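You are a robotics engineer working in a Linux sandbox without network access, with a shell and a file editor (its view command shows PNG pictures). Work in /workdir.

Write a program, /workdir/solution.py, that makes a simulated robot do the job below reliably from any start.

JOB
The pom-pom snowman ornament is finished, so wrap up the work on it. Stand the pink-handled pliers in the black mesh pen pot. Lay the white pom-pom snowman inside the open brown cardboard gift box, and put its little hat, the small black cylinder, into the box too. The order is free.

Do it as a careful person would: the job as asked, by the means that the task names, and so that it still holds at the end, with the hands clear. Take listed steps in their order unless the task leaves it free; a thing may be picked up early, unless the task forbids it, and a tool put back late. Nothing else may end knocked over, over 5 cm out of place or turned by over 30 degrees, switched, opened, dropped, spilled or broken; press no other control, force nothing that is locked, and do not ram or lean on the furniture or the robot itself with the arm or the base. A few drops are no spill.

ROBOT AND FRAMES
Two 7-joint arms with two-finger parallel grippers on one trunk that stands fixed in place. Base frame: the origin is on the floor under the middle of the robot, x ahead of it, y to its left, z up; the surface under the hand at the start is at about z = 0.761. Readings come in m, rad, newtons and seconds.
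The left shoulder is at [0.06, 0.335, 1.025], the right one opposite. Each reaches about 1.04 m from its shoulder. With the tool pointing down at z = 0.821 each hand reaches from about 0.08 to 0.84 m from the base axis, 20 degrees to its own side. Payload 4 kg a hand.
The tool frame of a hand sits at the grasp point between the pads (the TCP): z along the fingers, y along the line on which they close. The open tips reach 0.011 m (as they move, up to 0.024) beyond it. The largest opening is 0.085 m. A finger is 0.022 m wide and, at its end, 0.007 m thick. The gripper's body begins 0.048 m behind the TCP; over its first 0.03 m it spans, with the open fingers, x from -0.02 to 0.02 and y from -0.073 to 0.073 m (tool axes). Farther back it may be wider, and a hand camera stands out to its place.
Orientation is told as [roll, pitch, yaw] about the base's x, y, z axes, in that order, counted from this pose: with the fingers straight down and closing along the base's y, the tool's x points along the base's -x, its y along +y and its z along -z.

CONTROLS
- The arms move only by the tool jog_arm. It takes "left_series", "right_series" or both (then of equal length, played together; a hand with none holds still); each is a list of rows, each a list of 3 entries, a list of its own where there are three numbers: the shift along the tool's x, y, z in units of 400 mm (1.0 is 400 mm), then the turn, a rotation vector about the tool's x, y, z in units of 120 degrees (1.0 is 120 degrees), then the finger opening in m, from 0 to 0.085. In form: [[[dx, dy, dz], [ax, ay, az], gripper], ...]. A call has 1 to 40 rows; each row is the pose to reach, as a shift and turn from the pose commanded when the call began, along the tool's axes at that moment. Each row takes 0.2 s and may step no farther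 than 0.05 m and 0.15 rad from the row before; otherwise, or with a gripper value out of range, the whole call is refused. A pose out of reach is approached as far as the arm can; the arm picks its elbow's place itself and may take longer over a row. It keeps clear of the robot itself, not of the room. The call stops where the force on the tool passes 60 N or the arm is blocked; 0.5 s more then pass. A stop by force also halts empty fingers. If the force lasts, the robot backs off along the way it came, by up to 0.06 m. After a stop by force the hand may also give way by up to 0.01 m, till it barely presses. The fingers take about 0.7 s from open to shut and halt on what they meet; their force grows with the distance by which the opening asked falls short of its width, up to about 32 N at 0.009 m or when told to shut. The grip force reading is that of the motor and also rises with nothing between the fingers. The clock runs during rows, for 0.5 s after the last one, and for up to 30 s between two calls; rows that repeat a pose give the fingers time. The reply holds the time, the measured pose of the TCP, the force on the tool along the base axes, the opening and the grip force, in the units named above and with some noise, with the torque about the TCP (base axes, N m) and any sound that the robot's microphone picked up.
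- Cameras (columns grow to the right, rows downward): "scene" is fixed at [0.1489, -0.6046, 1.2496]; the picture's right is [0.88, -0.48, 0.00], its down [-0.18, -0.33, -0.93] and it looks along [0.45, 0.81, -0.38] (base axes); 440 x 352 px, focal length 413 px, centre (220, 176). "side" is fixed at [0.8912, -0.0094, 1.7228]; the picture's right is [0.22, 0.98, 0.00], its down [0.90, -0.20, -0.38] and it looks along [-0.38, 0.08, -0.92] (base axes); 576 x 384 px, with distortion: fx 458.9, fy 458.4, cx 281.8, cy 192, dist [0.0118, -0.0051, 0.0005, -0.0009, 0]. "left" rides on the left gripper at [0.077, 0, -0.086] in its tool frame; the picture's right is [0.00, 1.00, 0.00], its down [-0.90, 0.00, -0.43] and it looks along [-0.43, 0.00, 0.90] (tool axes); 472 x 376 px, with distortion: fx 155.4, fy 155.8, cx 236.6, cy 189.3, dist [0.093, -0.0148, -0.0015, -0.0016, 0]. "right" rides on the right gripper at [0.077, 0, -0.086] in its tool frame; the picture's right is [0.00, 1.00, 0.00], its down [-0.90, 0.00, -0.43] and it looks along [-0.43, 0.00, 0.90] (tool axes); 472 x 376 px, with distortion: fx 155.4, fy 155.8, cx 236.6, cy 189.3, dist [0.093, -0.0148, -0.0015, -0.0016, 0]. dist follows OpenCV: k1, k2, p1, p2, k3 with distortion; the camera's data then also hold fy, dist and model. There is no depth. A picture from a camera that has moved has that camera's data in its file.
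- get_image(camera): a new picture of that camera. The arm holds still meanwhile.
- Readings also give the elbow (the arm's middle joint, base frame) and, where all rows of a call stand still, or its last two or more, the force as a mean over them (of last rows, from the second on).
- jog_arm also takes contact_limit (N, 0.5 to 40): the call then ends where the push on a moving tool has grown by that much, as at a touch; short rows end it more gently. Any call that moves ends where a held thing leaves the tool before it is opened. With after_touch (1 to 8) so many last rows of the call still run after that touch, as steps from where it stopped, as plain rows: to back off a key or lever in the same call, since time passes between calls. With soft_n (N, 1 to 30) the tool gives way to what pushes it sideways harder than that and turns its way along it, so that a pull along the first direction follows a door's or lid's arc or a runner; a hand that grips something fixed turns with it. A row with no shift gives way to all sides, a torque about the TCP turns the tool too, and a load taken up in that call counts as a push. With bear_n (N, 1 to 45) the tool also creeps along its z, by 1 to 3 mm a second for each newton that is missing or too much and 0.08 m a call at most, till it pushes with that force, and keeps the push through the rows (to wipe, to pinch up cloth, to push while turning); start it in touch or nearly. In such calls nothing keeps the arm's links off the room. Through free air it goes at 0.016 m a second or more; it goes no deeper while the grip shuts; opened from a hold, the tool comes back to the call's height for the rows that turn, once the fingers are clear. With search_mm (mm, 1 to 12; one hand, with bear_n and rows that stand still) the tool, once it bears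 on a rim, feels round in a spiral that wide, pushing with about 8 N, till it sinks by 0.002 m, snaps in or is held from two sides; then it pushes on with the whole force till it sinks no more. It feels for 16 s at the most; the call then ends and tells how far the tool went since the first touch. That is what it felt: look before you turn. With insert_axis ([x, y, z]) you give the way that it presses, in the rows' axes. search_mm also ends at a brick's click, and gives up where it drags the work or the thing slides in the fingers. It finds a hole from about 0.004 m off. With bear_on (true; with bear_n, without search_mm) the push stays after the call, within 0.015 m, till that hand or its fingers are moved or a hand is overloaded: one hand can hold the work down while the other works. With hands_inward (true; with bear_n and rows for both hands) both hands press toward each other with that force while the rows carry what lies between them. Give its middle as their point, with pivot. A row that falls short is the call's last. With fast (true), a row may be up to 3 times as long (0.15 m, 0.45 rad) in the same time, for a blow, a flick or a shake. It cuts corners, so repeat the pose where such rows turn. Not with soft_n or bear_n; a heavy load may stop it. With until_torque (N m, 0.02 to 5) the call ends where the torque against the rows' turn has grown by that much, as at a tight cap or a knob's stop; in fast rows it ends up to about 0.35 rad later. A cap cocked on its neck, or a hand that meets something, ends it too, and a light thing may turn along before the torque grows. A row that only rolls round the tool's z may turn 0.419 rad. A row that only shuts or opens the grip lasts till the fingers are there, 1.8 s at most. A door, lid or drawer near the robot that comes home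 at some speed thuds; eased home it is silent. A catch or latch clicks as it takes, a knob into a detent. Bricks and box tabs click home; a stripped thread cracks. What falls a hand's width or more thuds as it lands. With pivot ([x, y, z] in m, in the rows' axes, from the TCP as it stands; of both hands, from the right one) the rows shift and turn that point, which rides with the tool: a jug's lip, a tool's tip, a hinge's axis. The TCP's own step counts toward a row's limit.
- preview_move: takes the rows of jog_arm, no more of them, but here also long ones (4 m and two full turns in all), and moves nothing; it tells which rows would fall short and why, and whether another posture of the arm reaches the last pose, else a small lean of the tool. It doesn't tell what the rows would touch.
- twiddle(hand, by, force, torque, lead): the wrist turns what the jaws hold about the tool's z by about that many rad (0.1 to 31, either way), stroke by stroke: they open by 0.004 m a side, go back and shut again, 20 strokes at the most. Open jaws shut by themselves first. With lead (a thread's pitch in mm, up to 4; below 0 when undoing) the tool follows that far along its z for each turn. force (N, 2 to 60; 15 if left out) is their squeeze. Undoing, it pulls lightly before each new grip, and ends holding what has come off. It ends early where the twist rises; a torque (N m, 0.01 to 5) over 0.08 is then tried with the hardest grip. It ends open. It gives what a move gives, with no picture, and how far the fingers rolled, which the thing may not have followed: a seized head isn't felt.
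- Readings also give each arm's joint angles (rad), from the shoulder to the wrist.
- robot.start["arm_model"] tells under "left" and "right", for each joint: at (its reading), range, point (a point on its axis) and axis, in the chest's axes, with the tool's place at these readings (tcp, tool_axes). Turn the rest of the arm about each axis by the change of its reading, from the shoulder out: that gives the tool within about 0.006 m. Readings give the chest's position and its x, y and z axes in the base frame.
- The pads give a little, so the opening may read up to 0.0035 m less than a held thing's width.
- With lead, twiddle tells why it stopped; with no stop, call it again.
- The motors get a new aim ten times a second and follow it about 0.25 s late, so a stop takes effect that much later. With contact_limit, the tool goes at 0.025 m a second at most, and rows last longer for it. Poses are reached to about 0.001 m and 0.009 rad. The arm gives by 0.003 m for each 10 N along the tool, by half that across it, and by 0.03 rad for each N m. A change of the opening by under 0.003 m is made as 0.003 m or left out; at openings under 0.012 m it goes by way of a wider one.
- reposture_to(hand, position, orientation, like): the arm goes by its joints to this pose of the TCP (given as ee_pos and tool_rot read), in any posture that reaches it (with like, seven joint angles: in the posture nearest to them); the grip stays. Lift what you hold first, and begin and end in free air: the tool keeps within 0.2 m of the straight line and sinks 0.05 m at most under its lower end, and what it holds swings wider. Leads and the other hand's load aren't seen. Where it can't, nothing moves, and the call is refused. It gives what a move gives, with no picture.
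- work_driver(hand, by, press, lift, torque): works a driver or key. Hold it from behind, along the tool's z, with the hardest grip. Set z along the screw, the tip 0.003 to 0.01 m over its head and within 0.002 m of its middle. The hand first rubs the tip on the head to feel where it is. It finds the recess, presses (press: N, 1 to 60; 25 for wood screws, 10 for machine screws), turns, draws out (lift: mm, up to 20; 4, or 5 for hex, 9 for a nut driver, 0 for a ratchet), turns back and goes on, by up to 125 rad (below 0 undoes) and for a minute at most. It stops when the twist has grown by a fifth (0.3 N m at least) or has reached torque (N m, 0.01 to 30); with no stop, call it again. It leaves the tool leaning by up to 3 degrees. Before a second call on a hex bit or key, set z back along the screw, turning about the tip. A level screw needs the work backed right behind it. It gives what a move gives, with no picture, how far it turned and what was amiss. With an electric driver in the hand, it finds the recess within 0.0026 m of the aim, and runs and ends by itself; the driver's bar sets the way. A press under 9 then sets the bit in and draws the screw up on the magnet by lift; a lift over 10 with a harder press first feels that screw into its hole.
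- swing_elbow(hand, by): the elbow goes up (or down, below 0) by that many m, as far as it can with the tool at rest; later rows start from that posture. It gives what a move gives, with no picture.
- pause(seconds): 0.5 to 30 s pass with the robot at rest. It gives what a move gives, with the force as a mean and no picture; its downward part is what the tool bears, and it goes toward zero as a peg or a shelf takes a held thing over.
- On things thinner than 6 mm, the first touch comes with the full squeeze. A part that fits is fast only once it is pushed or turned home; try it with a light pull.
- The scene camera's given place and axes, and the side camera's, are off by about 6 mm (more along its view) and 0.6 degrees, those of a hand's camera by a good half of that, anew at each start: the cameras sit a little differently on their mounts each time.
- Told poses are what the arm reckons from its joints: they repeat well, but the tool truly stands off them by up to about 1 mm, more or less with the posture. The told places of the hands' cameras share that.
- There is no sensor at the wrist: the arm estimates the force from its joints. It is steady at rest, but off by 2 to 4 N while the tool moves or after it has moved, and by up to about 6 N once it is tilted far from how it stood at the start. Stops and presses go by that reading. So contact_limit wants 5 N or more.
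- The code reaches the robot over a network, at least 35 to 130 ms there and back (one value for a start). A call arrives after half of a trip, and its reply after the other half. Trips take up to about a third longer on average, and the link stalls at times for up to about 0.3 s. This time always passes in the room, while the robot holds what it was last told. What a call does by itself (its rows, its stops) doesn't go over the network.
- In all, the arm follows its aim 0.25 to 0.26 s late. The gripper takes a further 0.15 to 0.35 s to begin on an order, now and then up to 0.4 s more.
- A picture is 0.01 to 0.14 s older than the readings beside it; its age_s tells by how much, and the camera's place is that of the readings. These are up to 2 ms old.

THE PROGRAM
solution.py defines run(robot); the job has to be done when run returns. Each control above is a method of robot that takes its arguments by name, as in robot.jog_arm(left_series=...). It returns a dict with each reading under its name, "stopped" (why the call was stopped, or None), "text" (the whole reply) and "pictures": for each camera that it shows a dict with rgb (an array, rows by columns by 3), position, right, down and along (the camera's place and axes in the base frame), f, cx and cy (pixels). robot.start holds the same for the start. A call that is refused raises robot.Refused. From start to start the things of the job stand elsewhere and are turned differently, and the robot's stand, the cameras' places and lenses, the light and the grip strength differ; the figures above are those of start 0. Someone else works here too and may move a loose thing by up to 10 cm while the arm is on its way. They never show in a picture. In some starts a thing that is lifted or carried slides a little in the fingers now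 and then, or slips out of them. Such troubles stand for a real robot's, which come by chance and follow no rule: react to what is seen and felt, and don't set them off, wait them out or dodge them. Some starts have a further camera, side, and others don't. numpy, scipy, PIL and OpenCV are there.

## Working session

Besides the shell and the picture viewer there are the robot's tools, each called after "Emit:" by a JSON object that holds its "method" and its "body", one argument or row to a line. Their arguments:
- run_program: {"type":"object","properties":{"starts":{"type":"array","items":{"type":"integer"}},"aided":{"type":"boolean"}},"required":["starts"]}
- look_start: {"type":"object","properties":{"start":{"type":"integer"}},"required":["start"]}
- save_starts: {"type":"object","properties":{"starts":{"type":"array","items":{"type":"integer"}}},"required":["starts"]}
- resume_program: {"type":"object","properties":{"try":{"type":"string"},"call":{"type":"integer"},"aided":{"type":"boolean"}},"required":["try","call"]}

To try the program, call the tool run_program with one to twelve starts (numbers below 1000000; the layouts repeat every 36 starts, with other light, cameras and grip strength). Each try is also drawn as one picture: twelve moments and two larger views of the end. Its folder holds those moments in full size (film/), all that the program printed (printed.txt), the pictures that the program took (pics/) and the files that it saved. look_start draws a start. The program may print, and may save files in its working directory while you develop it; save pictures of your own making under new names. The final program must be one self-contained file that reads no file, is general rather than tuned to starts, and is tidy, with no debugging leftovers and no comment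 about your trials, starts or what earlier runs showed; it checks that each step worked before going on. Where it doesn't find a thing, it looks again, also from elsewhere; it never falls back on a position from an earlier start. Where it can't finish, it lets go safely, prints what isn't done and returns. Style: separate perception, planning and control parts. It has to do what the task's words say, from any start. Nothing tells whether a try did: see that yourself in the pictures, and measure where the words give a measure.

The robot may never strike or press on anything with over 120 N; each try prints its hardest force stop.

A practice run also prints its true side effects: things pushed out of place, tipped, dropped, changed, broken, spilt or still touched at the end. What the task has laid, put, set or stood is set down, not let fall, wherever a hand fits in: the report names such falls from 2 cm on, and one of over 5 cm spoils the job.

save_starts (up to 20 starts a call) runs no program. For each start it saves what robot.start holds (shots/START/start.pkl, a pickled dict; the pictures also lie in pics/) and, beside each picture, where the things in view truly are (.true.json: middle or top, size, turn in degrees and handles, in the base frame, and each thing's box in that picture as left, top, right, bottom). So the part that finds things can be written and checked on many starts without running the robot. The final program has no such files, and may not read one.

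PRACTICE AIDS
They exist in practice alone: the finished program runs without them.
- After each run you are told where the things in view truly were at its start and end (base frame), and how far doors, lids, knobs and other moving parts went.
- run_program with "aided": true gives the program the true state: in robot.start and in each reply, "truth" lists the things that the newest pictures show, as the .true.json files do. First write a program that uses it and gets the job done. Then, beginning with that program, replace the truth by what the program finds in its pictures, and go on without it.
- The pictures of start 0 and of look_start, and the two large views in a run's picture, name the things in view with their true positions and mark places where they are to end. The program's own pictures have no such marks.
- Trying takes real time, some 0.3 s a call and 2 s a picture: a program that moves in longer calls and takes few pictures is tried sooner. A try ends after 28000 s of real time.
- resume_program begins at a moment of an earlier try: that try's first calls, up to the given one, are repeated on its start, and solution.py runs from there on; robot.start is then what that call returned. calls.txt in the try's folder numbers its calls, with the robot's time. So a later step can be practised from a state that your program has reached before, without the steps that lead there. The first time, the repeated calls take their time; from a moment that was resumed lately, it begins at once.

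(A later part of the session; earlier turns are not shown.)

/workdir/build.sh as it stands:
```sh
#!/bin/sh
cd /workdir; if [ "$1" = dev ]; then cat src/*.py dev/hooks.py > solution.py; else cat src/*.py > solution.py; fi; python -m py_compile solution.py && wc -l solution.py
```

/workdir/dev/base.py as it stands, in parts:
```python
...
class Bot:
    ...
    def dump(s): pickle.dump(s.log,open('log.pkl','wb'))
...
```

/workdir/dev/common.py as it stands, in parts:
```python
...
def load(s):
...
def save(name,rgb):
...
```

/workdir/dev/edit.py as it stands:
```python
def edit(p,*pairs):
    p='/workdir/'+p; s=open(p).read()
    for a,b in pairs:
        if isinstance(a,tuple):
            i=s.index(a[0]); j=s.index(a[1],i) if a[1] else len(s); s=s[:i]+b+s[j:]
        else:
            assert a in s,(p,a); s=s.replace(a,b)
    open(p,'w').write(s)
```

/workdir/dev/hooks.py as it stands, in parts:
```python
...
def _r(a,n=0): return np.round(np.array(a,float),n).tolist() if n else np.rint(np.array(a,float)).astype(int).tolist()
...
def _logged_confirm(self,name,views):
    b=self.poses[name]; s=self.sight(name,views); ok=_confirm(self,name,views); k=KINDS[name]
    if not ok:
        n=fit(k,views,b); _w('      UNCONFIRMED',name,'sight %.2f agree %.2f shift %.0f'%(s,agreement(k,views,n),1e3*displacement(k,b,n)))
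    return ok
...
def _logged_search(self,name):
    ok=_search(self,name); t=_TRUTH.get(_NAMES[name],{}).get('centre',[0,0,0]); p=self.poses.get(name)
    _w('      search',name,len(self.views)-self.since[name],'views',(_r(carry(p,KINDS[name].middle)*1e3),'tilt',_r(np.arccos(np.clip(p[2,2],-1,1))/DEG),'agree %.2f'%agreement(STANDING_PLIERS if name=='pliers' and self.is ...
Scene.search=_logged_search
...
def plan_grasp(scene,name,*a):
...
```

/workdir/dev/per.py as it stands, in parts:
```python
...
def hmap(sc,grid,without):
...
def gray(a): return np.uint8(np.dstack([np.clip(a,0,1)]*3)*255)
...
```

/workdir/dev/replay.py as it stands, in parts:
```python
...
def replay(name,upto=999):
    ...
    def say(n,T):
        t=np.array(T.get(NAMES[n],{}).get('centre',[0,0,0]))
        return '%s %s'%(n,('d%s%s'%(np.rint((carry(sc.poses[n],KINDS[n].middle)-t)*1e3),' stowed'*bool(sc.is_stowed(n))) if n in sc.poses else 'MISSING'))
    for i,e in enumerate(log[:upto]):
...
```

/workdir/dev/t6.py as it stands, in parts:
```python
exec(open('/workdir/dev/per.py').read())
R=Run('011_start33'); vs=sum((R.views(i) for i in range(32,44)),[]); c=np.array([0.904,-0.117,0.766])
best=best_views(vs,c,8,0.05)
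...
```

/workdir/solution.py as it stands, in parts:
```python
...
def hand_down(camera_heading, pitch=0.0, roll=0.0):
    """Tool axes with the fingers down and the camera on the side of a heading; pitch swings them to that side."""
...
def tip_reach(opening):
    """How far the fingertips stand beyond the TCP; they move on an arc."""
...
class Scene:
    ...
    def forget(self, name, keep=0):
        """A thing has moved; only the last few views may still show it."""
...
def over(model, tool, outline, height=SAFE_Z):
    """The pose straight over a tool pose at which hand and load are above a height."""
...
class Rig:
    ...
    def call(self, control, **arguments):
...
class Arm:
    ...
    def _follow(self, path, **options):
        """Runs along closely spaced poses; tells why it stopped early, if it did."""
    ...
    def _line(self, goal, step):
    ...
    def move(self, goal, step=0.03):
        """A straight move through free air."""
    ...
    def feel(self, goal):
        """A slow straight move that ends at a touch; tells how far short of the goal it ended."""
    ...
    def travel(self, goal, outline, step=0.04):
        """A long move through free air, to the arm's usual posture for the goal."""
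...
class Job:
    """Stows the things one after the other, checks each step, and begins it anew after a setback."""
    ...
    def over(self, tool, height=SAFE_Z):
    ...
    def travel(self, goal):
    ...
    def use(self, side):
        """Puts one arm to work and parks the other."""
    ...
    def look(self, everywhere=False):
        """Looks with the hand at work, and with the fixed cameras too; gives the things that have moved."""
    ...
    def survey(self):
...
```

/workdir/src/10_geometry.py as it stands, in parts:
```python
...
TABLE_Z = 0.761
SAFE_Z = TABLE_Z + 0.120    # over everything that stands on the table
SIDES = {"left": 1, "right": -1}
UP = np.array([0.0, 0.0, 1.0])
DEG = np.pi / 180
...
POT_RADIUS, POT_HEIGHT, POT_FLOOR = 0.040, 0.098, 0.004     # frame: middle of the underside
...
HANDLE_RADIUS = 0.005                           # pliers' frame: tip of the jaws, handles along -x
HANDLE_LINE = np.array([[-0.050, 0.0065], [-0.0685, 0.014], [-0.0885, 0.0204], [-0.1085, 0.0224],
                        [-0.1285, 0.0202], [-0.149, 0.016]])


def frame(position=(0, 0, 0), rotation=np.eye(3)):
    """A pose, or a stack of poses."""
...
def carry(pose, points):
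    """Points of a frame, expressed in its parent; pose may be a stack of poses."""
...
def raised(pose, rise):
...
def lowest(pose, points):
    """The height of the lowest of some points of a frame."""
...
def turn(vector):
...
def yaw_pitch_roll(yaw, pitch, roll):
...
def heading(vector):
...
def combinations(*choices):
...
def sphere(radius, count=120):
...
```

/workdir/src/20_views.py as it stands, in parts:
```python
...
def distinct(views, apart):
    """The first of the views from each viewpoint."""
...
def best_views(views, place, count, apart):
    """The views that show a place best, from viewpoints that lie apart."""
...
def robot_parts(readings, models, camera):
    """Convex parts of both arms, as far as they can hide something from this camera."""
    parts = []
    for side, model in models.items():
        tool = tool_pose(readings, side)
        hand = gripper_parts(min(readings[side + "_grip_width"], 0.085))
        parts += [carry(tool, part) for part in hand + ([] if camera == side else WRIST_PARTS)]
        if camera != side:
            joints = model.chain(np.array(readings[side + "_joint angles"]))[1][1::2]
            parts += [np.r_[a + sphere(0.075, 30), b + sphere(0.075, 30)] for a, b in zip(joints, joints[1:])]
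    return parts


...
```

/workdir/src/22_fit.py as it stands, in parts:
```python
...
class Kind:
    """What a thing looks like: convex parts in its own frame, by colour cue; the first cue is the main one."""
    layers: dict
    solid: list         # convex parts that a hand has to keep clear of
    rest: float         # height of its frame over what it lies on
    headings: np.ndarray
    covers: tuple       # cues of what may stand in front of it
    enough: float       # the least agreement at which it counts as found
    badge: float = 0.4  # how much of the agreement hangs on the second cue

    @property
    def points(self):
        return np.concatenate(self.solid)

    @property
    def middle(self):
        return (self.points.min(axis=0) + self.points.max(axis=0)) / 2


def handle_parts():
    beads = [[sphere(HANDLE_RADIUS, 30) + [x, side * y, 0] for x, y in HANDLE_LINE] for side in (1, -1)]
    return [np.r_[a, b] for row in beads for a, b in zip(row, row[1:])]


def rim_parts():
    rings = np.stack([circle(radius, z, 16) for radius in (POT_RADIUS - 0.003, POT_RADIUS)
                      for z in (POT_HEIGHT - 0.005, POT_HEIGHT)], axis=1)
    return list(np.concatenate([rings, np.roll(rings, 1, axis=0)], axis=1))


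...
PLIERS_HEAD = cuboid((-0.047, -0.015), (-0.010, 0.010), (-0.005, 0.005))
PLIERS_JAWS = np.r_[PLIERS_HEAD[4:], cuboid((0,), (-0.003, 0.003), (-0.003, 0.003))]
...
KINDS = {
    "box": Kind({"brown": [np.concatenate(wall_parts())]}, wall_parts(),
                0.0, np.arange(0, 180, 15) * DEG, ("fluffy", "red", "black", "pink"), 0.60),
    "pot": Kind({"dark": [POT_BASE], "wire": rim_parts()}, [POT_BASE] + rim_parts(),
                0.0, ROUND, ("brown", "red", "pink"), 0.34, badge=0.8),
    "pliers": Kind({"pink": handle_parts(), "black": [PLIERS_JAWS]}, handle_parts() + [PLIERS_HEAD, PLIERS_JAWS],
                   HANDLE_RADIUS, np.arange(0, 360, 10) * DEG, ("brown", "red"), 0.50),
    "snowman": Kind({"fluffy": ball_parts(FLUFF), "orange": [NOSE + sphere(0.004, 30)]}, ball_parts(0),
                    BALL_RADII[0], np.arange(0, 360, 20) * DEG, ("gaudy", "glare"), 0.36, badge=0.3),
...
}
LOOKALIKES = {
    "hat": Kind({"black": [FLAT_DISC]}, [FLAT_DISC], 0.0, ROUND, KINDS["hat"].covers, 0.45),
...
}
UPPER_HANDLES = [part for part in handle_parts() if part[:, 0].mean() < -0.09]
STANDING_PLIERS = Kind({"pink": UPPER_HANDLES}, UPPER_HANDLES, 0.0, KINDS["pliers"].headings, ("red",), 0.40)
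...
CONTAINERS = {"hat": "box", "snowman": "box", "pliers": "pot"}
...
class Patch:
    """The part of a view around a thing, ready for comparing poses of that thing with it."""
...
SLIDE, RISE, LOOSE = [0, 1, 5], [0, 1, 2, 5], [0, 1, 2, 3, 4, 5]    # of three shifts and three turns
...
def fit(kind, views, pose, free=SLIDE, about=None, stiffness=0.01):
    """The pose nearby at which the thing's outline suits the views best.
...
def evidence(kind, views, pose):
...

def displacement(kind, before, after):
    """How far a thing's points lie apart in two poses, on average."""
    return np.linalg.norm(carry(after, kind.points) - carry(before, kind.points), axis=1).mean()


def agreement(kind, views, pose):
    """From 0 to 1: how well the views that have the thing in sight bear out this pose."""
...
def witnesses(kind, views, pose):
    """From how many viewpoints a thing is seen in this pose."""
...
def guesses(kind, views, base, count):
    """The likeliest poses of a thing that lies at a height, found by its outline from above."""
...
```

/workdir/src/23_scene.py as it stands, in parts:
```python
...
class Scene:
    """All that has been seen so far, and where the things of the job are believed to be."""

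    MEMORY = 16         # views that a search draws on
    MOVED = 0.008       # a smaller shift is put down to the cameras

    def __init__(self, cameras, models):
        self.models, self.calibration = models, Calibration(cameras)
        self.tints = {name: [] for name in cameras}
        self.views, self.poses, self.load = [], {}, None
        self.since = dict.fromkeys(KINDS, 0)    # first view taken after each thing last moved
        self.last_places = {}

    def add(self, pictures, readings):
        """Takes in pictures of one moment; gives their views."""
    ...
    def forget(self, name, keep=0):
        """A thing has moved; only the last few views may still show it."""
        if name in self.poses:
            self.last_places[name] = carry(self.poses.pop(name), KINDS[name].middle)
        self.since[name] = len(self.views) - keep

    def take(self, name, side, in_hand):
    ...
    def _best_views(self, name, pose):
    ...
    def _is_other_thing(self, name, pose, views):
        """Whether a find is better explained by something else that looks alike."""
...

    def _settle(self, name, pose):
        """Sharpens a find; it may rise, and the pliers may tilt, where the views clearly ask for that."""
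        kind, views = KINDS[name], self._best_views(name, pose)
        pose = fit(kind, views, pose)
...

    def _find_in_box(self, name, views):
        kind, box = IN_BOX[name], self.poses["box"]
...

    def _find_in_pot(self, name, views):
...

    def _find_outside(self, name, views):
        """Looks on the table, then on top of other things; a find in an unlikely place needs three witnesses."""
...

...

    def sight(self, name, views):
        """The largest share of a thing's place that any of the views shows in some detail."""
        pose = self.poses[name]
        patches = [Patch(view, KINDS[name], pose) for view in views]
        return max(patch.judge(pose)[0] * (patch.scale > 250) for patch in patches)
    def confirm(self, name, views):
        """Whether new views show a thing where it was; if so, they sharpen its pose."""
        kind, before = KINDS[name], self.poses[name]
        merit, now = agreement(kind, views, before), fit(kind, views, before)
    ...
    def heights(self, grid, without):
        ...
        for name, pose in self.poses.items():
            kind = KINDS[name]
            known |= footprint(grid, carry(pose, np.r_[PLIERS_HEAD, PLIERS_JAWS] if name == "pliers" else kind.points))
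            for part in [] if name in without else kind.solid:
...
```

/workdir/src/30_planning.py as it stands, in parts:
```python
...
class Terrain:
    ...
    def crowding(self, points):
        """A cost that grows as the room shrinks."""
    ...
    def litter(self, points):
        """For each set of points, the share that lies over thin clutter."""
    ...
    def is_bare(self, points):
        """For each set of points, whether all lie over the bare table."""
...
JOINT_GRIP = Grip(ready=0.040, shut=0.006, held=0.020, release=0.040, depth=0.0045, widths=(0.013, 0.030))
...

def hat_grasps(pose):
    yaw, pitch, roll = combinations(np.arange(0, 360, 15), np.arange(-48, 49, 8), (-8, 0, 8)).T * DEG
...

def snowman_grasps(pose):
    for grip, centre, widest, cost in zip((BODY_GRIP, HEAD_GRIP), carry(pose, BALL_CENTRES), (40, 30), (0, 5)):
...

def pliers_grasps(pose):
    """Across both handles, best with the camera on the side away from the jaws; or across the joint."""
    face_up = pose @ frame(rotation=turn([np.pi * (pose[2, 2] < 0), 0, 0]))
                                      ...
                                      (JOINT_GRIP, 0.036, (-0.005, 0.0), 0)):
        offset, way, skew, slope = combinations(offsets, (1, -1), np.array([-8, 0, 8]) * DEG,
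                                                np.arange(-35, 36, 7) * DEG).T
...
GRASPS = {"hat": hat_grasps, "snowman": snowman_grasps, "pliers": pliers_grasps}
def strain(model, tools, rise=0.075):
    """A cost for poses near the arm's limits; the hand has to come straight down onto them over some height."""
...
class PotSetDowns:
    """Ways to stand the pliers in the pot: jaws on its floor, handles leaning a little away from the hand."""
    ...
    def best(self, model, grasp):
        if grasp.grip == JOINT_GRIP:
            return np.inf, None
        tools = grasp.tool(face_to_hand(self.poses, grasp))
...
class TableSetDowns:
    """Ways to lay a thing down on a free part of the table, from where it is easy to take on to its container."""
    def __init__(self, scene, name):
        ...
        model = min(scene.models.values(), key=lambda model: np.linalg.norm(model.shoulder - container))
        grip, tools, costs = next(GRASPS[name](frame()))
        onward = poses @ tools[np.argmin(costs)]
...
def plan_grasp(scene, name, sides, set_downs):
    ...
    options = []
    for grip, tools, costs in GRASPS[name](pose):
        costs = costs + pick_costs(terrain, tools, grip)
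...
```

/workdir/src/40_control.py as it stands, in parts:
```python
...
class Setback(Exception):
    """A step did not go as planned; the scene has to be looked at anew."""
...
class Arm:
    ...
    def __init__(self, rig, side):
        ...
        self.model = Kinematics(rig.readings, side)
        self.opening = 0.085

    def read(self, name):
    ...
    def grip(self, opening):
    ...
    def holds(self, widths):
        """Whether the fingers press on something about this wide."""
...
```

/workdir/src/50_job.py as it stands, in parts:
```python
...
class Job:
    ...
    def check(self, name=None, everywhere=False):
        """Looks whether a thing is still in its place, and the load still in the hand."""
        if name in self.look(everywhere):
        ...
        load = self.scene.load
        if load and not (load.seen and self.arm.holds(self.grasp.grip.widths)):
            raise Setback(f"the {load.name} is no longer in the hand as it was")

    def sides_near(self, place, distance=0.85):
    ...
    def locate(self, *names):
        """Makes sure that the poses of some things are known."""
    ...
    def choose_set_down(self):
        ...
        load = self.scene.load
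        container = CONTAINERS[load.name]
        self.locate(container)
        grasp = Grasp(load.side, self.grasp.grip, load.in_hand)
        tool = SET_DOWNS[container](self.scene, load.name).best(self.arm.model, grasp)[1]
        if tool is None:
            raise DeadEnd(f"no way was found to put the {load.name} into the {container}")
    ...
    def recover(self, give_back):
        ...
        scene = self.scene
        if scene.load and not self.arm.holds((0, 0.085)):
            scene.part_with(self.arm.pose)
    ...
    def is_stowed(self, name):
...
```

```bash
cd /workdir && python - <<'E'
import sys; sys.path.insert(0,'dev')
from edit import edit
edit('src/10_geometry.py',
("""                        [-0.1285, 0.0202], [-0.149, 0.016]])
""","""                        [-0.1285, 0.0202], [-0.149, 0.016]])
PLIERS_PIVOT = np.array([-0.0225, 0.0, 0.0])
"""))
edit('src/22_fit.py',
("""    badge: float = 0.4  # how much of the agreement hangs on the second cue
""","""    badge: float = 0.4  # how much of the agreement hangs on the second cue
    spread: float = 0.0 # the angle by which the pliers stand open
"""),
(("def handle_parts():","def rim_parts():"),'''def handle_parts(spread):
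    lines = [(np.c_[HANDLE_LINE * [1, side], np.zeros(len(HANDLE_LINE))] - PLIERS_PIVOT) @ turn(side * spread / 2 * UP)
             + PLIERS_PIVOT for side in (1, -1)]
    bead = sphere(HANDLE_RADIUS, 30)
    return [np.r_[a + bead, b + bead] for line in lines for a, b in zip(line, line[1:])]


def pliers_kind(spread):
    handles = handle_parts(spread)
    return Kind({"pink": handles, "black": [PLIERS_JAWS]}, handles + [PLIERS_HEAD, PLIERS_JAWS],
                HANDLE_RADIUS, np.arange(0, 360, 10) * DEG, ("brown", "red"), 0.50, spread=spread)


'''),
(('    "pliers": Kind(','    "snowman": Kind('),'    "pliers": pliers_kind(0.0),\n'),
("LOOKALIKES = {",'''FORMS = {name: [kind] for name, kind in KINDS.items()}
FORMS["pliers"] += [pliers_kind(spread) for spread in np.arange(4, 39, 4) * DEG]
LOOKALIKES = {'''),
("in handle_parts() if","in handle_parts(0.0) if"),
("def displacement(",'''def fit_form(forms, kind, views, pose, free=SLIDE):
    """Like fit, for a thing that has several forms; gives the form that suits best and its pose."""
    pose = fit(kind, views, pose, free)
    for _ in forms[1:]:
        best = max(forms, key=lambda form: evidence(form, views, pose) * (1 - 0.3 * form.spread))
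        if best is kind:
            break
        kind, pose = best, fit(best, views, pose, free)
    return kind, pose


def displacement('''))
edit('src/23_scene.py',
("        self.views, self.poses, self.load = [], {}, None\n","        self.views, self.poses, self.load = [], {}, None\n        self.kinds = dict(KINDS)                # the form that each thing is in\n"),
("""            self.last_places[name] = carry(self.poses.pop(name), KINDS[name].middle)
        self.since[name] = len(self.views) - keep
""","""            self.last_places[name] = carry(self.poses.pop(name), KINDS[name].middle)
        self.since[name], self.kinds[name] = len(self.views) - keep, KINDS[name]
"""),
(("    def _settle(self, name, pose):","    def _find_in_box("),'''    def _settle(self, name):
        """Sharpens a find; it may rise, and the pliers may tilt, where the views clearly ask for that."""
        views = self._best_views(name, self.poses[name])
        kind, pose = fit_form(FORMS[name], self.kinds[name], views, self.poses[name])
        if name in CONTAINERS and len(distinct(views, 0.10)) >= 3:
            loose = fit(kind, views, pose, LOOSE if name == "pliers" else RISE)
            change = np.abs(carry(loose, kind.points)[:, 2] - carry(pose, kind.points)[:, 2]).max()
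            pose = loose if change > (0.004 if name == "pliers" else 0.008) else pose
        self.kinds[name], self.poses[name] = kind, pose

'''),
(("    def _find_outside(self, name, views):","    def sight(self"),'''    def _find_at(self, name, views, rises):
        """The best find at some heights over the table, as form and pose; an unlikely one needs three witnesses."""
        on_table, last_place = rises == self.ON_TABLE, self.last_places.get(name)
        anchor = self.poses["box"][:3, 3] if last_place is None and "box" in self.poses else last_place
        free = SLIDE if on_table else RISE if name == "hat" else LOOSE
        best, best_merit = None, KINDS[name].enough
        for form, rise in itertools.product(FORMS[name][::4], rises):
            for guess in guesses(form, views, TABLE_Z + rise, 5 if on_table and form is KINDS[name] else 2):
                near = best_views(views, carry(guess, form.middle), 10, 0.04)
                if not near or agreement(form, near, guess) < 0.3 * form.enough:
                    continue
                kind, pose = fit_form(FORMS[name], form, near, guess, free)
                distance = 0 if anchor is None else np.linalg.norm((carry(pose, kind.middle) - anchor)[:2])
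                likely = on_table and (name == "box" or last_place is not None and distance < 0.18)
                merit = agreement(kind, near, pose) - 0.6 * max(distance - 0.35, 0)
                if (merit > best_merit and (likely or witnesses(kind, near, pose) >= 3)
                        and not self._is_other_thing(name, pose, near)):
                    best, best_merit = (kind, pose), merit
        return best

    def search(self, name):
        """Looks for a thing in the views taken since it last moved; tells whether it was found."""
        views, container = self.views[self.since[name]:], CONTAINERS.get(name)
        if not views:
            return False
        if container in self.poses:
            pose = self._find_in_box(name, views) if container == "box" else self._find_in_pot(name, views)
            if pose is not None:
                self.poses[name] = pose
                return True
        views = views[-self.MEMORY:]
        find = self._find_at(name, views, self.ON_TABLE)
        if find is None and container and len(distinct(views, 0.10)) >= 3:
            find = self._find_at(name, views, self.ON_TOP)
        if find is not None:
            self.kinds[name], self.poses[name] = find
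            self._settle(name)
        return find is not None

    def examine(self, name):
        """Goes over a find again once it has been seen from close by; tells whether it stands."""
        self._settle(name)
        if self._is_other_thing(name, self.poses[name], self._best_views(name, self.poses[name])):
            del self.poses[name]
        return name in self.poses

'''),
("""    MOVED = 0.008       # a smaller shift is put down to the cameras
""","""    MOVED = 0.008       # a smaller shift is put down to the cameras
    ON_TABLE, ON_TOP = (0.0,), (0.012, 0.030, 0.050, 0.070)     # heights at which things are looked for
"""),
("Patch(view, KINDS[name], pose) for view in views]","Patch(view, self.kinds[name], pose) for view in views]"),
("kind, before = KINDS[name], self.poses[name]","kind, before = self.kinds[name], self.poses[name]"),
("            kind = KINDS[name]\n            known","            kind = self.kinds[name]\n            known"))
edit('src/30_planning.py',
("def hat_grasps(pose):","def hat_grasps(kind, pose):"),
("def snowman_grasps(pose):","def snowman_grasps(kind, pose):"),
("def pliers_grasps(pose):","def pliers_grasps(kind, pose):"),
('''best with the camera on the side away from the jaws; or across the joint."""''','''best with the camera away from the jaws; or across the joint, which shuts them."""'''),
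("""        offset, way, skew, slope = combinations(""","""        grip = replace(grip, ready=grip.ready + kind.spread * (best + PLIERS_PIVOT[0] + 0.011))
        if grip.ready > FULL_OPENING:
            continue
        offset, way, skew, slope = combinations("""),
("        if grasp.grip == JOINT_GRIP:\n","        if np.linalg.norm(grasp.in_hand[:3, 3]) < POT_HEIGHT - 0.02:\n"),
("GRASPS[name](frame())","GRASPS[name](kind, frame())"),
("GRASPS[name](pose):","GRASPS[name](scene.kinds[name], pose):"))
edit('src/10_geometry.py',("SIDES = {","FULL_OPENING = 0.085\nSIDES = {"))
edit('src/20_views.py',('_grip_width"], 0.085)','_grip_width"], FULL_OPENING)'))
edit('src/40_control.py',("self.opening = 0.085","self.opening = FULL_OPENING"))
edit('src/50_job.py',
("holds((0, 0.085))","holds((0, FULL_OPENING))"),
('''"""Looks whether a thing is still in its place, and the load still in the hand."""''','''"""Looks whether a thing is still in its place, and feels whether the load is still in the hand."""'''),
("""        if load and not (load.seen and self.arm.holds(self.grasp.grip.widths)):
            raise Setback(f"the {load.name} is no longer in the hand as it was")
""","""        if load and not self.arm.holds(self.grasp.grip.widths):
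            raise Setback(f"the fingers no longer hold the {load.name} as they did")
"""),
("""        container = CONTAINERS[load.name]
        self.locate(container)
""","""        container = CONTAINERS[load.name]
        if not load.seen:
            raise Setback(f"the {load.name} does not show between the fingers")
        self.locate(container)
"""))
edit('dev/hooks.py',("else KINDS[name],self._best_views(name,p),p)","else self.kinds[name],self._best_views(name,p),p),*(['spread',_r(self.kinds[name].spread/DEG)] if self.kinds[name].spread else [])"),
("k=KINDS[name]","k=self.kinds[name]"))
edit('dev/replay.py',("' stowed'*bool(sc.is_stowed(n))","' stowed'*bool(sc.is_stowed(n))+(' spread %.0f'%(sc.kinds[n].spread/DEG) if sc.kinds[n].spread else '')"))
E
./build.sh dev; cat > dev/t5.py <<'E'
import sys; sys.argv=sys.argv[:1]
exec(open('/workdir/dev/replay.py').read())
sc,log=replay('011_start33',34)
t=time.time(); print(plan_grasp(sc,'pliers',SIDES,PotSetDowns(sc,'pliers')))
sd=TableSetDowns(sc,'pliers'); g=plan_grasp(sc,'pliers',SIDES,sd); print(len(sd.poses),g and (g.side,g.grip,g.info),time.time()-t)
if g:
    tool=sd.best(sc.models[g.side],g)[1]; p=tool@g.in_hand; print(p[:3,3]*1e3,heading(p[:3,0])/DEG, np.arccos(-tool[2,2])/DEG)
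E
python dev/t5.py; grep -n "" runs/011_start33/calls.txt | sed -n 88,100p | cut -c1-150
```

```text
1829 solution.py
011_start33 5 ['box d[0. 2. 0.]', 'pot d[-1.  3.  0.]', 'pliers d[ 9. -3. -4.]', 'snowman d[ 2. -2.  3.]', 'hat d[-1.  3. -9.]']
   15 place search hat d[4. 3. 0.] stowed 0.4s
   26 place search snowman d[1. 3. 1.] stowed 0.4s
   32 recover search pliers d[11. 19.  0.] spread 24 2.2s
   33 locate moved pot d[-0.  3.  0.]
   end ['box d[1. 1. 0.]', 'pot d[-0.  3.  0.]', 'pliers d[11. 19.  0.] spread 24', 'snowman d[1. 3. 1.] stowed', 'hat d[2. 2. 0.] stowed'] cpu 16
None
0 None 1.5549407005310059
88:88 117.1 s jog_arm
89:89 117.2 s get_image
90:90 117.2 s get_image
91:91 117.3 s get_image
92:92 124.1 s jog_arm
93:93 124.1 s get_image
94:94 124.2 s get_image
95:95 124.3 s get_image
96:96 130.9 s jog_arm
97:97 130.9 s get_image
98:98 131.0 s get_image
99:99 131.1 s get_image
100:100 140.5 s jog_arm
```

```bash
cd /workdir && python - <<'E'
import sys; sys.path.insert(0,'dev')
from edit import edit
edit('src/23_scene.py',
("""            change = np.abs(carry(loose, kind.points)[:, 2] - carry(pose, kind.points)[:, 2]).max()
""","""            loose = raised(loose, max(TABLE_Z - lowest(loose, kind.points), 0))
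            change = np.abs(carry(loose, kind.points)[:, 2] - carry(pose, kind.points)[:, 2]).max()
"""))
E
cat > dev/t5.py <<'E'
import sys; sys.argv=sys.argv[:1]
exec(open('/workdir/dev/replay.py').read())
sc,log=replay('011_start33',34)
pickle.dump(None,open('/tmp/x','wb'))
sd=TableSetDowns(sc,'pliers'); T=sd.terrain
a=hmap(sc,T.grid,('pliers',)); b=gray(T.bare[::-1,::-1]); c=gray(T.clutter[::-1,::-1])
save('a.png',cv2.resize(np.hstack([a,b,c]),None,fx=2,fy=2,interpolation=cv2.INTER_NEAREST))
kind=KINDS['pliers']; here=carry(sc.poses['pliers'],kind.middle)
steps = np.arange(-0.24, 0.25, 0.03)
x, y, yaw = combinations(steps, steps, np.arange(0, 360, 30) * DEG).T
places = np.c_[here[0] + x, here[1] + y, np.full(len(x), TABLE_Z + kind.rest + 0.002)]
poses = frame(places, yaw_pitch_roll(yaw, 0, 0)) @ frame(-kind.middle * [1, 1, 0])
grip, tools, costs = next(GRASPS['pliers'](kind,frame())); print(tools[np.argmin(costs)]*1e3)
onward=poses@tools[np.argmin(costs)]; below = carry(poses, kind.points[::8])
print([np.isfinite(strain(m,onward)).sum() for m in sc.models.values()],np.isfinite(T.crowding(below)).sum(),T.is_bare(below).sum(),(T.litter(below)==0).sum())
E
python dev/t5.py
```

```text
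011_start33 5 ['box d[0. 2. 0.]', 'pot d[-1.  3.  0.]', 'pliers d[ 9. -3.  0.]', 'snowman d[ 2. -2.  3.]', 'hat d[-0.  3.  0.]']
   15 place search hat d[4. 3. 0.] stowed 0.4s
   26 place search snowman d[1. 3. 1.] stowed 0.4s
   32 recover search pliers d[11. 19.  0.] spread 24 2.1s
   33 locate moved pot d[-0.  3.  0.]
   end ['box d[1. 1. 0.]', 'pot d[-0.  3.  0.]', 'pliers d[11. 19.  0.] spread 24', 'snowman d[1. 3. 1.] stowed', 'hat d[2. 2. 0.] stowed'] cpu 16
[[-1000.      0.      0.   -115. ]
 [    0.   1000.      0.     -0. ]
 [    0.      0.  -1000.    782.5]
 [    0.      0.      0.   1000. ]]
[np.int64(0), np.int64(0)] 2098 1268 2000
```

View /workdir/view/a.png

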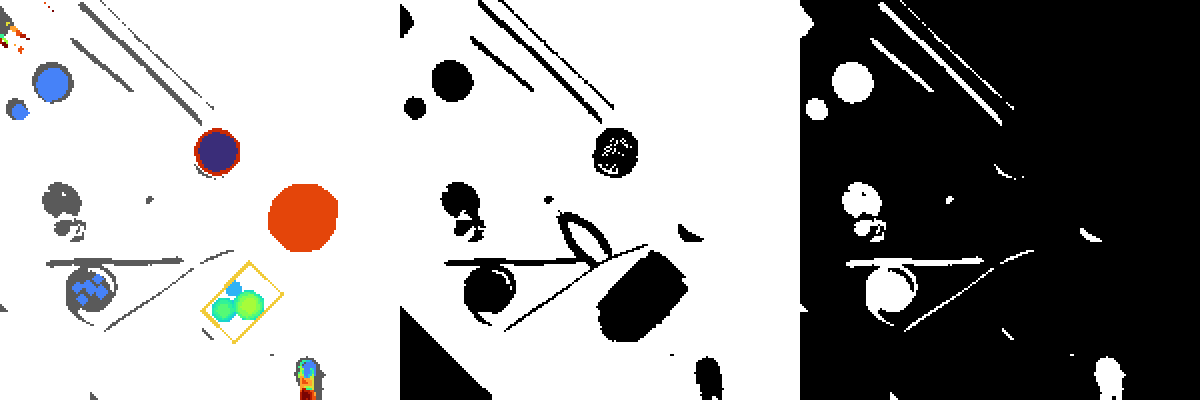

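```bash
cd /workdir && python - <<'E'
import sys; sys.path.insert(0,'dev')
from edit import edit
edit('src/30_planning.py',
("""        grip, tools, costs = next(GRASPS[name](kind, frame()))
        onward = poses @ tools[np.argmin(costs)]
""","""        grip, tools, costs = next(GRASPS[name](kind, poses[0]))
        onward = poses @ np.linalg.inv(poses[0]) @ tools[np.argmin(costs)]
"""))
E
cat > dev/t5.py <<'E'
import sys; sys.argv=sys.argv[:1]
exec(open('/workdir/dev/replay.py').read())
sc,log=replay('011_start33',34)
t=time.time()
sd=TableSetDowns(sc,'pliers'); g=plan_grasp(sc,'pliers',SIDES,sd); print(len(sd.poses),g and (g.side,g.grip,g.info),time.time()-t)
if g:
    tool=sd.best(sc.models[g.side],g)[1]; p=tool@g.in_hand; print(p[:3,3]*1e3,heading(p[:3,0])/DEG, np.arccos(-tool[2,2])/DEG)
E
python dev/t5.py | tail -2; ./build.sh dev
```

```text
62 ('left', Grip(ready=np.float64(0.05026253600172666), shut=0.006, held=0.02, release=0.04, depth=0.0045, widths=(0.013, 0.03)), (np.float64(8.891163117763286), np.float64(3.111798817038557), 2)) 0.9364655017852783
[674.9  69.2 768. ] 89.99999999999999 35.0
1830 solution.py
```

```bash
cd /workdir && cat > dev/resume.py <<'E'
# usage: resume.py TRY name...   builds a dev solution that resumes a try and stows only the named things
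import sys,pickle,subprocess,numpy as np
subprocess.run(['/workdir/build.sh','dev'])
st=pickle.load(open(f'/workdir/runs/{sys.argv[1]}/log.pkl','rb'))
def plain(o): return {k:plain(v) for k,v in o.items()} if isinstance(o,dict) else np.asarray(o).tolist()
open('/workdir/solution.py','a').write(f'''
_MODEL={plain(st['start']['arm_model'])!r}
_run2=run
def run(robot):
    s=robot.start; s.update(robot.pause(seconds=0.5)); s['arm_model']=_MODEL
    s['pictures']={{c:robot.get_image(camera=c)['pictures'][c] for c in {list(st['log'][0]['pics'])!r}}}
    _stow=Job.stow; Job.stow=lambda self,name: _stow(self,name) if name in {sys.argv[2:]!r} else False
    _run2(robot)
''')
E
python dev/resume.py 011_start33 pliers
```

```text
1830 solution.py
```

Emit:
{"method": "resume_program", "body": {
  "try": "011_start33",
  "call": 88,
  "aided": true
}}

```text
start 33: the program ran to its end; ended at 360 s after 143 calls; force stops 0; side effects: pen pot was pushed out of place; pliers was dropped, not set down; picture: runs/012_start33/film.png
truly, at the start (base frame, m): cutting pliers middle [0.852, -0.051, 0.769], turned 42.0 degrees; pen pot middle [0.993, -0.129, 0.81], turned -11.0 degrees; pom-pom snowman middle [0.606, -0.221, 0.784]; gift box top [0.728, -0.177, 0.765], turned -45.0 degrees; toy hat crown middle [0.509, -0.218, 0.772], turned 179.0 degrees; gift box middle [0.728, -0.177, 0.796], turned -45.0 degrees; glue gun middle [0.564, -0.293, 0.81], turned 3.0 degrees; glue gun trigger middle [0.55, -0.294, 0.791], turned to -0.0 degrees (shut 0.0, open 16.0); drip tile middle [0.643, -0.301, 0.763], turned -87.0 degrees
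truly, at the end (base frame, m): cutting pliers middle [1.086, 0.008, 0.766], turned -137.0 degrees; pen pot middle [1.042, -0.15, 0.81], turned -9.0 degrees; pom-pom snowman middle [0.719, -0.17, 0.79]; gift box top [0.728, -0.177, 0.765], turned -45.0 degrees; toy hat crown middle [0.752, -0.161, 0.776], turned -138.0 degrees; gift box middle [0.728, -0.177, 0.796], turned -45.0 degrees; pliers handle middle [1.069, 0.024, 0.766], turned to 2.4 degrees (shut 0.0, open 38.0); pipe cleaner middle [1.16, 0.003, 0.763]; pipe cleaner middle [1.181, -0.017, 0.763]; coiling dowel middle [1.152, 0.082, 0.765], turned -131.0 degrees; yarn end middle [0.857, -0.223, 0.776]; yarn ball middle [0.878, -0.283, 0.806], turned -115.0 degrees; brown first winding arch middle [0.925, 0.136, 0.769], turned to 0.0 degrees (shut 0.0, open 120.0); pom-pom maker middle [0.911, 0.145, 0.771], turned -115.0 degrees; grey first winding arch middle [0.874, 0.133, 0.769], turned to -0.0 degrees (shut 0.0, open 120.0); pom-pom maker middle [0.862, 0.128, 0.771], turned -60.0 degrees
truly, parts that move: glue gun trigger turns from 0 (shut) to 16 (open) degrees: -0 at the start, -0 to -0 on the way, -0 at the end; grey second winding arch turns from 0 (shut) to 120 (open) degrees: 0 at the start, 0 to 0 on the way, 0 at the end; grey first winding arch turns from 0 (shut) to 120 (open) degrees: -0 at the start, -0 to -0 on the way, -0 at the end; pliers handle turns from 0 (shut) to 38 (open) degrees: 0 at the start, 0 to 25.1 on the way, 2.4 at the end; heat switch slides from 0 (shut) to 5 (open) mm: -0 at the start, -0 to -0 on the way, -0 at the end; wire stand turns from 0 (shut) to 100 (open) degrees: -0 at the start, -0 to -0 on the way, -0 at the end; brown first winding arch turns from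 0 (shut) to 120 (open) degrees: 0 at the start, 0 to 0 on the way, 0 at the end
Setback with the pliers: it lay badly and had to be moved first.
Setback with the pliers: the right hand did not get through (stopped in row 7 (right hand): the held thing left the tool; the commanded pose is now the measured one).
Setback with the pliers: the pliers is no longer where it was.
Setback with the pliers: the right hand did not get through (stopped in row 5 (right hand): the held thing left the tool; the commanded pose is now the measured one).
Setback with the pliers: the fingers did not close on the pliers.
Setback with the pliers: the right hand did not get through (stopped in row 7 (right hand): the held thing left the tool; the commanded pose is now the measured one).
Setback with the pliers: no way was found to take it to the pot.
Setback with the pliers: no way was found to take it to the pot.
Setback with the pliers: no way was found to take it to the pot.
Not done: the hat into the box.
Not done: the snowman into the box.
Not done: the pliers into the pot.
t 348 looks 45 cpu 116
```

```bash
cd /workdir && grep -v "^   look [0-9]* \[[^]]*\] $" runs/012_start33/calls.log | sed -e 's/q \[[^]]*\] //' -e 's/, /,/g' -e 's/; the commanded pose is now the measured one//' | cut -c1-170 | sed -n 8,95p
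```

```text
      search box 12 views ([728,-175,796],'tilt',0,'agree 0.79','') true [728,-177,796]
      search pot 12 views ([1000,-131,810],'tilt',0,'agree 0.56','') true [1000,-134,810]
      search pliers 12 views ([915,-97,769],'tilt',2,'agree 0.61','spread',24,'') true [904,-117,766]
      search snowman 12 views ([719,-165,791],'tilt',0,'agree 0.59','stowed') true [719,-170,790]
      search hat 12 views ([759,-155,790],'tilt',0,'agree 0.79','stowed') true [752,-161,776]
      plan pliers None 0.3s
      plan pliers ('right',np.float64(0.05026253600172666),[8.9,3.3,1.0],'tilt',34) 0.3s
154 pick r 7  [863,-79,948] [-2,34,162] F [1,-1,-1] w 0.0502 0.0  
      plan pliers ('right',np.float64(0.05026253600172666),[8.8,3.3,1.0],'tilt',34) 0.3s
156 pick r 2  [865,-77,904] [-2,34,162] F [0,-1,-1] w 0.0502 0.1  
158 pick r 3  [867,-78,850] [-2,34,162] F [1,0,0] w 0.0502 0.1  
159 pick r 1  [866,-78,842] [-2,34,162] F [1,-1,-1] w 0.0502 0.0  
162 pick r 3 G [867,-79,789] [-2,34,162] F [0,-1,-1] w 0.0502 0.1  
164 pick r 1  [867,-78,790] [-2,34,162] F [1,-1,0] w 0.0201 36.7  
166 pick/rise r 6  [868,-80,908] [-2,34,162] F [1,0,-3] w 0.0201 37.0  
   look 9 ['right'] load pliers seen True merit 0.62 slid 10 d[0,0,2] [0,-5,0]
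      UNCONFIRMED pot sight 0.48 agree 0.35 shift 44
      search pot 1 views ([1041,-148,810],'tilt',0,'agree 0.35','') true [1042,-150,810]
167 lay_down/rise r 1  [867,-80,921] [-2,34,162] F [0,-1,-4] w 0.0201 36.5  
170 lay_down r 15  [652,-352,920] [0,34,-112] F [0,-1,-2] w 0.0201 37.0  
172 lay_down r 5  [650,-353,838] [0,35,-112] F [0,0,-2] w 0.0201 36.7  
175 lay_down r 3 G [651,-352,793] [0,35,-112] F [0,0,1] w 0.0201 36.6 stopped in row 3 (right hand): the force on the tool changed by as much as was asked; the commanded 
176 lay_down/let_go r 1  [651,-352,793] [0,35,-112] F [0,0,0] w 0.0502 0.0  
178 lay_down/rise r 6  [650,-352,905] [0,35,-112] F [1,0,-2] w 0.0502 0.0  
      search pliers 3 views ([672,-307,769],'tilt',3,'agree 0.77','') true [681,-310,768]
      plan pliers ('right',np.float64(0.07),[0.0,0.3,2.0],'tilt',3) 0.7s
184 pick r 6  [689,-273,939] [-2,3,-116] F [0,0,0] w 0.0699 0.0  
      plan pliers ('right',np.float64(0.07),[0.0,0.3,2.0],'tilt',3) 0.8s
186 pick r 1  [690,-274,902] [-2,2,-117] F [0,-1,2] w 0.0699 0.5  
187 pick r 3  [688,-274,845] [-2,2,-117] F [1,-1,0] w 0.0699 0.0  
188 pick r 1  [690,-273,842] [-2,3,-116] F [1,-1,1] w 0.0699 0.0  
191 pick r 3 G [688,-274,786] [-2,3,-116] F [0,-1,1] w 0.0699 0.1  
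193 pick r 1  [688,-274,787] [-2,3,-116] F [0,-1,3] w 0.054 36.6  
195 pick/rise r 7  [689,-274,894] [-2,3,-116] F [0,0,1] w 0.0361 0.1 stopped in row 7 (right hand): the held thing left the tool 
195 recover/rise r 1  [689,-273,906] [-2,3,-116] F [0,-1,0] w 0.0361 0.0  
      search pliers 3 views ([699,-340,778],'tilt',11,'agree 0.37','') true [693,-332,766]
      plan pliers ('right',np.float64(0.07),[0.0,0.2,2.0],'tilt',11) 1.0s
201 pick r 4  [724,-318,942] [4,11,-140] F [1,-1,0] w 0.0699 0.0  
      plan pliers ('right',np.float64(0.07),[0.0,0.2,2.0],'tilt',6) 1.0s
204 pick r 2  [726,-317,899] [1,6,-139] F [1,-1,0] w 0.0699 0.0  
205 pick r 3  [726,-315,852] [1,6,-138] F [0,-1,1] w 0.0699 0.2  
206 pick r 1  [728,-315,848] [1,6,-138] F [0,-1,0] w 0.0699 0.1  
209 pick r 3 G [726,-314,791] [1,6,-139] F [2,-1,0] w 0.0699 0.0  
      UNCONFIRMED pliers sight 0.54 agree 0.23 shift 74
      search pliers 1 views ([777,-392,766],'tilt',0,'agree 0.80','') true [775,-383,766]
214 recover/rise r 6  [727,-314,899] [1,6,-139] F [0,0,0] w 0.0699 0.0  
      plan pliers ('right',np.float64(0.07),[1.8,6.1,16.0],'tilt',7) 0.8s
217 pick r 3  [783,-381,939] [0,7,-159] F [0,0,1] w 0.0699 0.1  
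      plan pliers ('right',np.float64(0.07),[1.7,6.1,16.0],'tilt',7) 0.9s
219 pick r 2  [794,-382,898] [0,7,-159] F [1,-1,0] w 0.0699 0.1  
220 pick r 3  [801,-383,844] [0,7,-159] F [1,-1,0] w 0.0699 0.0  
222 pick r 1  [802,-382,839] [0,7,-159] F [1,-1,1] w 0.0699 0.0  
224 pick r 3 G [801,-383,783] [0,7,-159] F [1,0,0] w 0.0699 0.0  
226 pick r 1  [801,-383,784] [0,7,-159] F [1,-2,1] w 0.054 36.6  
227 pick/rise r 7  [795,-383,857] [0,7,-159] F [0,-1,0] w 0.0361 0.1 stopped in row 5 (right hand): the held thing left the tool 
229 recover/rise r 3  [792,-383,904] [0,7,-159] F [1,-1,0] w 0.0361 0.0  
      search pliers 3 views NOT FOUND true [774,-381,766]
242 locate r 4  [716,-378,1001] [0,0,176] F [1,-2,0] w 0.0361 0.0  
      search pliers 6 views NOT FOUND true [774,-381,766]
262 locate r 14  [806,-223,999] [-19,0,86] F [0,-1,-1] w 0.0361 0.0  
      search pliers 9 views ([776,-391,770],'tilt',4,'agree 0.56','') true [774,-381,766]
      plan pliers ('right',np.float64(0.07),[1.0,1.0,12.0],'tilt',11) 1.1s
272 pick r 17  [803,-375,940] [0,11,-159] F [1,0,0] w 0.0699 0.0  
      plan pliers ('right',np.float64(0.07),[1.0,1.0,12.0],'tilt',11) 0.9s
275 pick r 2  [813,-376,898] [0,11,-159] F [1,-2,1] w 0.0699 0.0  
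276 pick r 3  [814,-375,850] [0,11,-159] F [0,0,0] w 0.0699 0.0  
277 pick r 1  [814,-376,844] [0,11,-160] F [1,-2,-1] w 0.0699 0.0  
280 pick r 3 G [814,-376,789] [0,11,-159] F [0,-1,0] w 0.0699 0.1  
282 pick r 1  [815,-376,796] [0,11,-159] F [0,0,0] w 0.0361 0.2 stopped in row 1 (right hand): the held thing left the tool 
283 pick r 1  [815,-376,796] [0,11,-159] F [1,0,0] w 0.0699 0.0  
285 recover/rise r 6  [815,-376,898] [0,11,-159] F [0,0,0] w 0.0699 0.1  
      search pliers 3 views NOT FOUND true [774,-381,766]
300 locate r 5  [697,-382,1002] [0,0,176] F [0,0,2] w 0.0699 0.1  
      search pliers 6 views NOT FOUND true [774,-381,766]
319 locate r 14  [789,-231,1000] [-20,0,86] F [1,-1,0] w 0.0699 0.1  
      search pliers 9 views ([776,-390,766],'tilt',0,'agree 0.57','') true [774,-381,766]
      plan pliers ('right',np.float64(0.07),[1.7,6.1,15.0],'tilt',7) 1.1s
330 pick r 17  [782,-378,938] [0,7,-159] F [0,0,0] w 0.0699 0.1  
      plan pliers ('right',np.float64(0.07),[1.7,6.1,15.0],'tilt',7) 1.1s
332 pick r 2  [794,-381,899] [0,7,-159] F [1,-1,0] w 0.0699 0.0  
334 pick r 3  [802,-380,845] [0,7,-159] F [1,0,1] w 0.0699 0.0  
335 pick r 1  [800,-381,837] [0,7,-159] F [2,-1,1] w 0.0699 0.1  
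338 pick r 3 G [800,-380,784] [0,7,-159] F [0,-1,1] w 0.0699 0.1  
340 pick r 1  [801,-380,785] [0,7,-159] F [0,-1,1] w 0.054 36.5  
342 pick/rise r 7  [793,-379,904] [0,7,-159] F [0,-1,-1] w 0.054 37.5  
   look 39 ['right'] load pliers seen True merit 0.76 slid 1 d[0,0,0] [0,0,0]
345 place r 8  [925,-149,965] [1,40,-180] F [2,0,-4] w 0.054 36.6  
   look 40 ['right','scene','side'] load pliers seen True merit 0.76 slid 2 d[0,0,0] [0,0,0]
```

View /workdir/runs/012_start33/film.png

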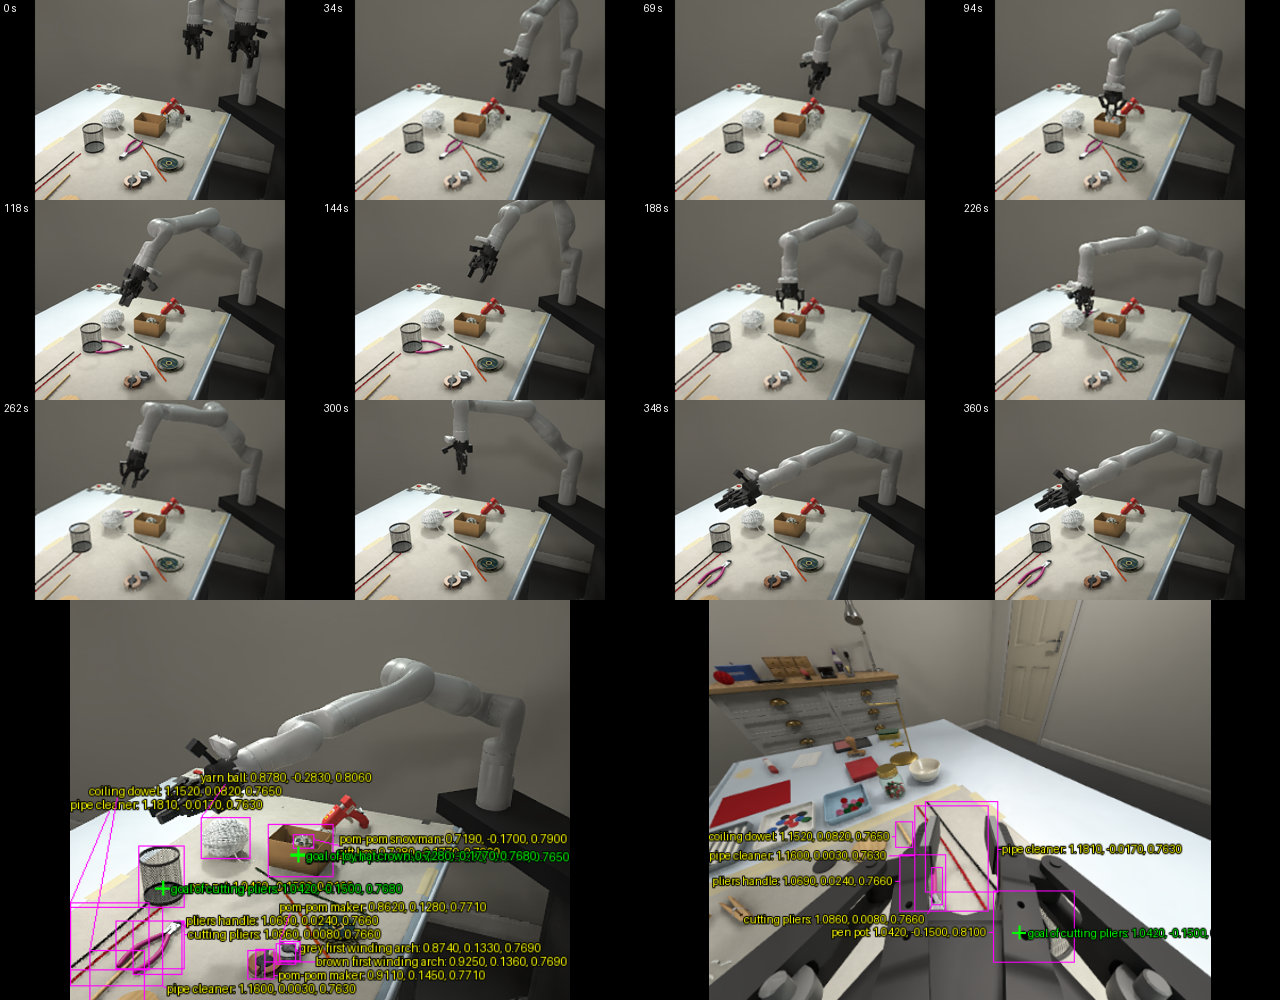

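```bash
cd /workdir && ./build.sh dev && cat >> solution.py <<'E'
def _run(robot):
    job=Job(robot); job.survey(); sc=job.scene
    def true_pliers():
        t=_TRUTH['cutting pliers']; return t['centre'],t['yaw']
    first=True
    for clear in (0.001,0.005,0.004,0.003,0.002,0.001,0.0,-0.001,-0.002):
        try:
            job.arm=job.arm or job.rig.arms['left']
            job.locate('pliers'); p=sc.poses['pliers']
            p=frame([*p[:2,3],TABLE_Z+0.005],turn(heading(p[:3,0])*UP))
            side='left'; job.use(side); arm=job.arm; arm.opening=0.070
            def goal(p): return frame(carry(p,[-0.113,0,0])*[1,1,0]+UP*(TABLE_Z+clear+tip_reach(0.055)),hand_down(heading(p[:3,0])+np.pi))
            job.travel(job.over(goal(p))); job.look(); p=sc.poses['pliers']; g=goal(p)
            arm.move(raised(g,0.03))
            if first:
                for op in (0.085,0.070,0.063):
                    arm.grip(op); arm.move(raised(g,0.004))
                    arm._follow(arm._line(raised(g,-0.016),0.002),contact_limit=5)
                    r=job.rig.call('pause',seconds=0.6)
                    print('touch',op,'tips z %.1f'%(1e3*(arm.pose[2,3]-tip_reach(op))),'F',arm.read('ft_force'))
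                    arm.move(raised(g,0.008))
                first=False; arm.grip(0.070)
            arm.move(g,step=0.01); z0=arm.pose[2,3]; arm.grip(0.036); z1=arm.pose[2,3]; F=arm.read('ft_force')[2]; w=arm.read('grip_width')
            out='clear %.0f tips %.1f -> %.1f F %.1f w %.4f'%(1e3*clear,1e3*(z0-tip_reach(0.055)-TABLE_Z),1e3*(z1-tip_reach(0.055)-TABLE_Z),F,w)
            stage='lift'
            arm.move(raised(g,0.05),step=0.02); stage='swing'
            up=raised(g,0.12)
            arm.move(up,step=0.02); arm.move(up@frame(rotation=turn([0,-0.7,0]))); arm.move(up); stage='down'
            arm.move(raised(g,0.02),step=0.02); arm.feel(g); print(out,'held w %.4f'%arm.read('grip_width'))
        except Setback as s: print(out,'LOST in',stage,str(s)[30:70])
        arm.grip(0.070); sc.forget('pliers'); job.rise(); job.look(True)
E
```

```text
1830 solution.py
```

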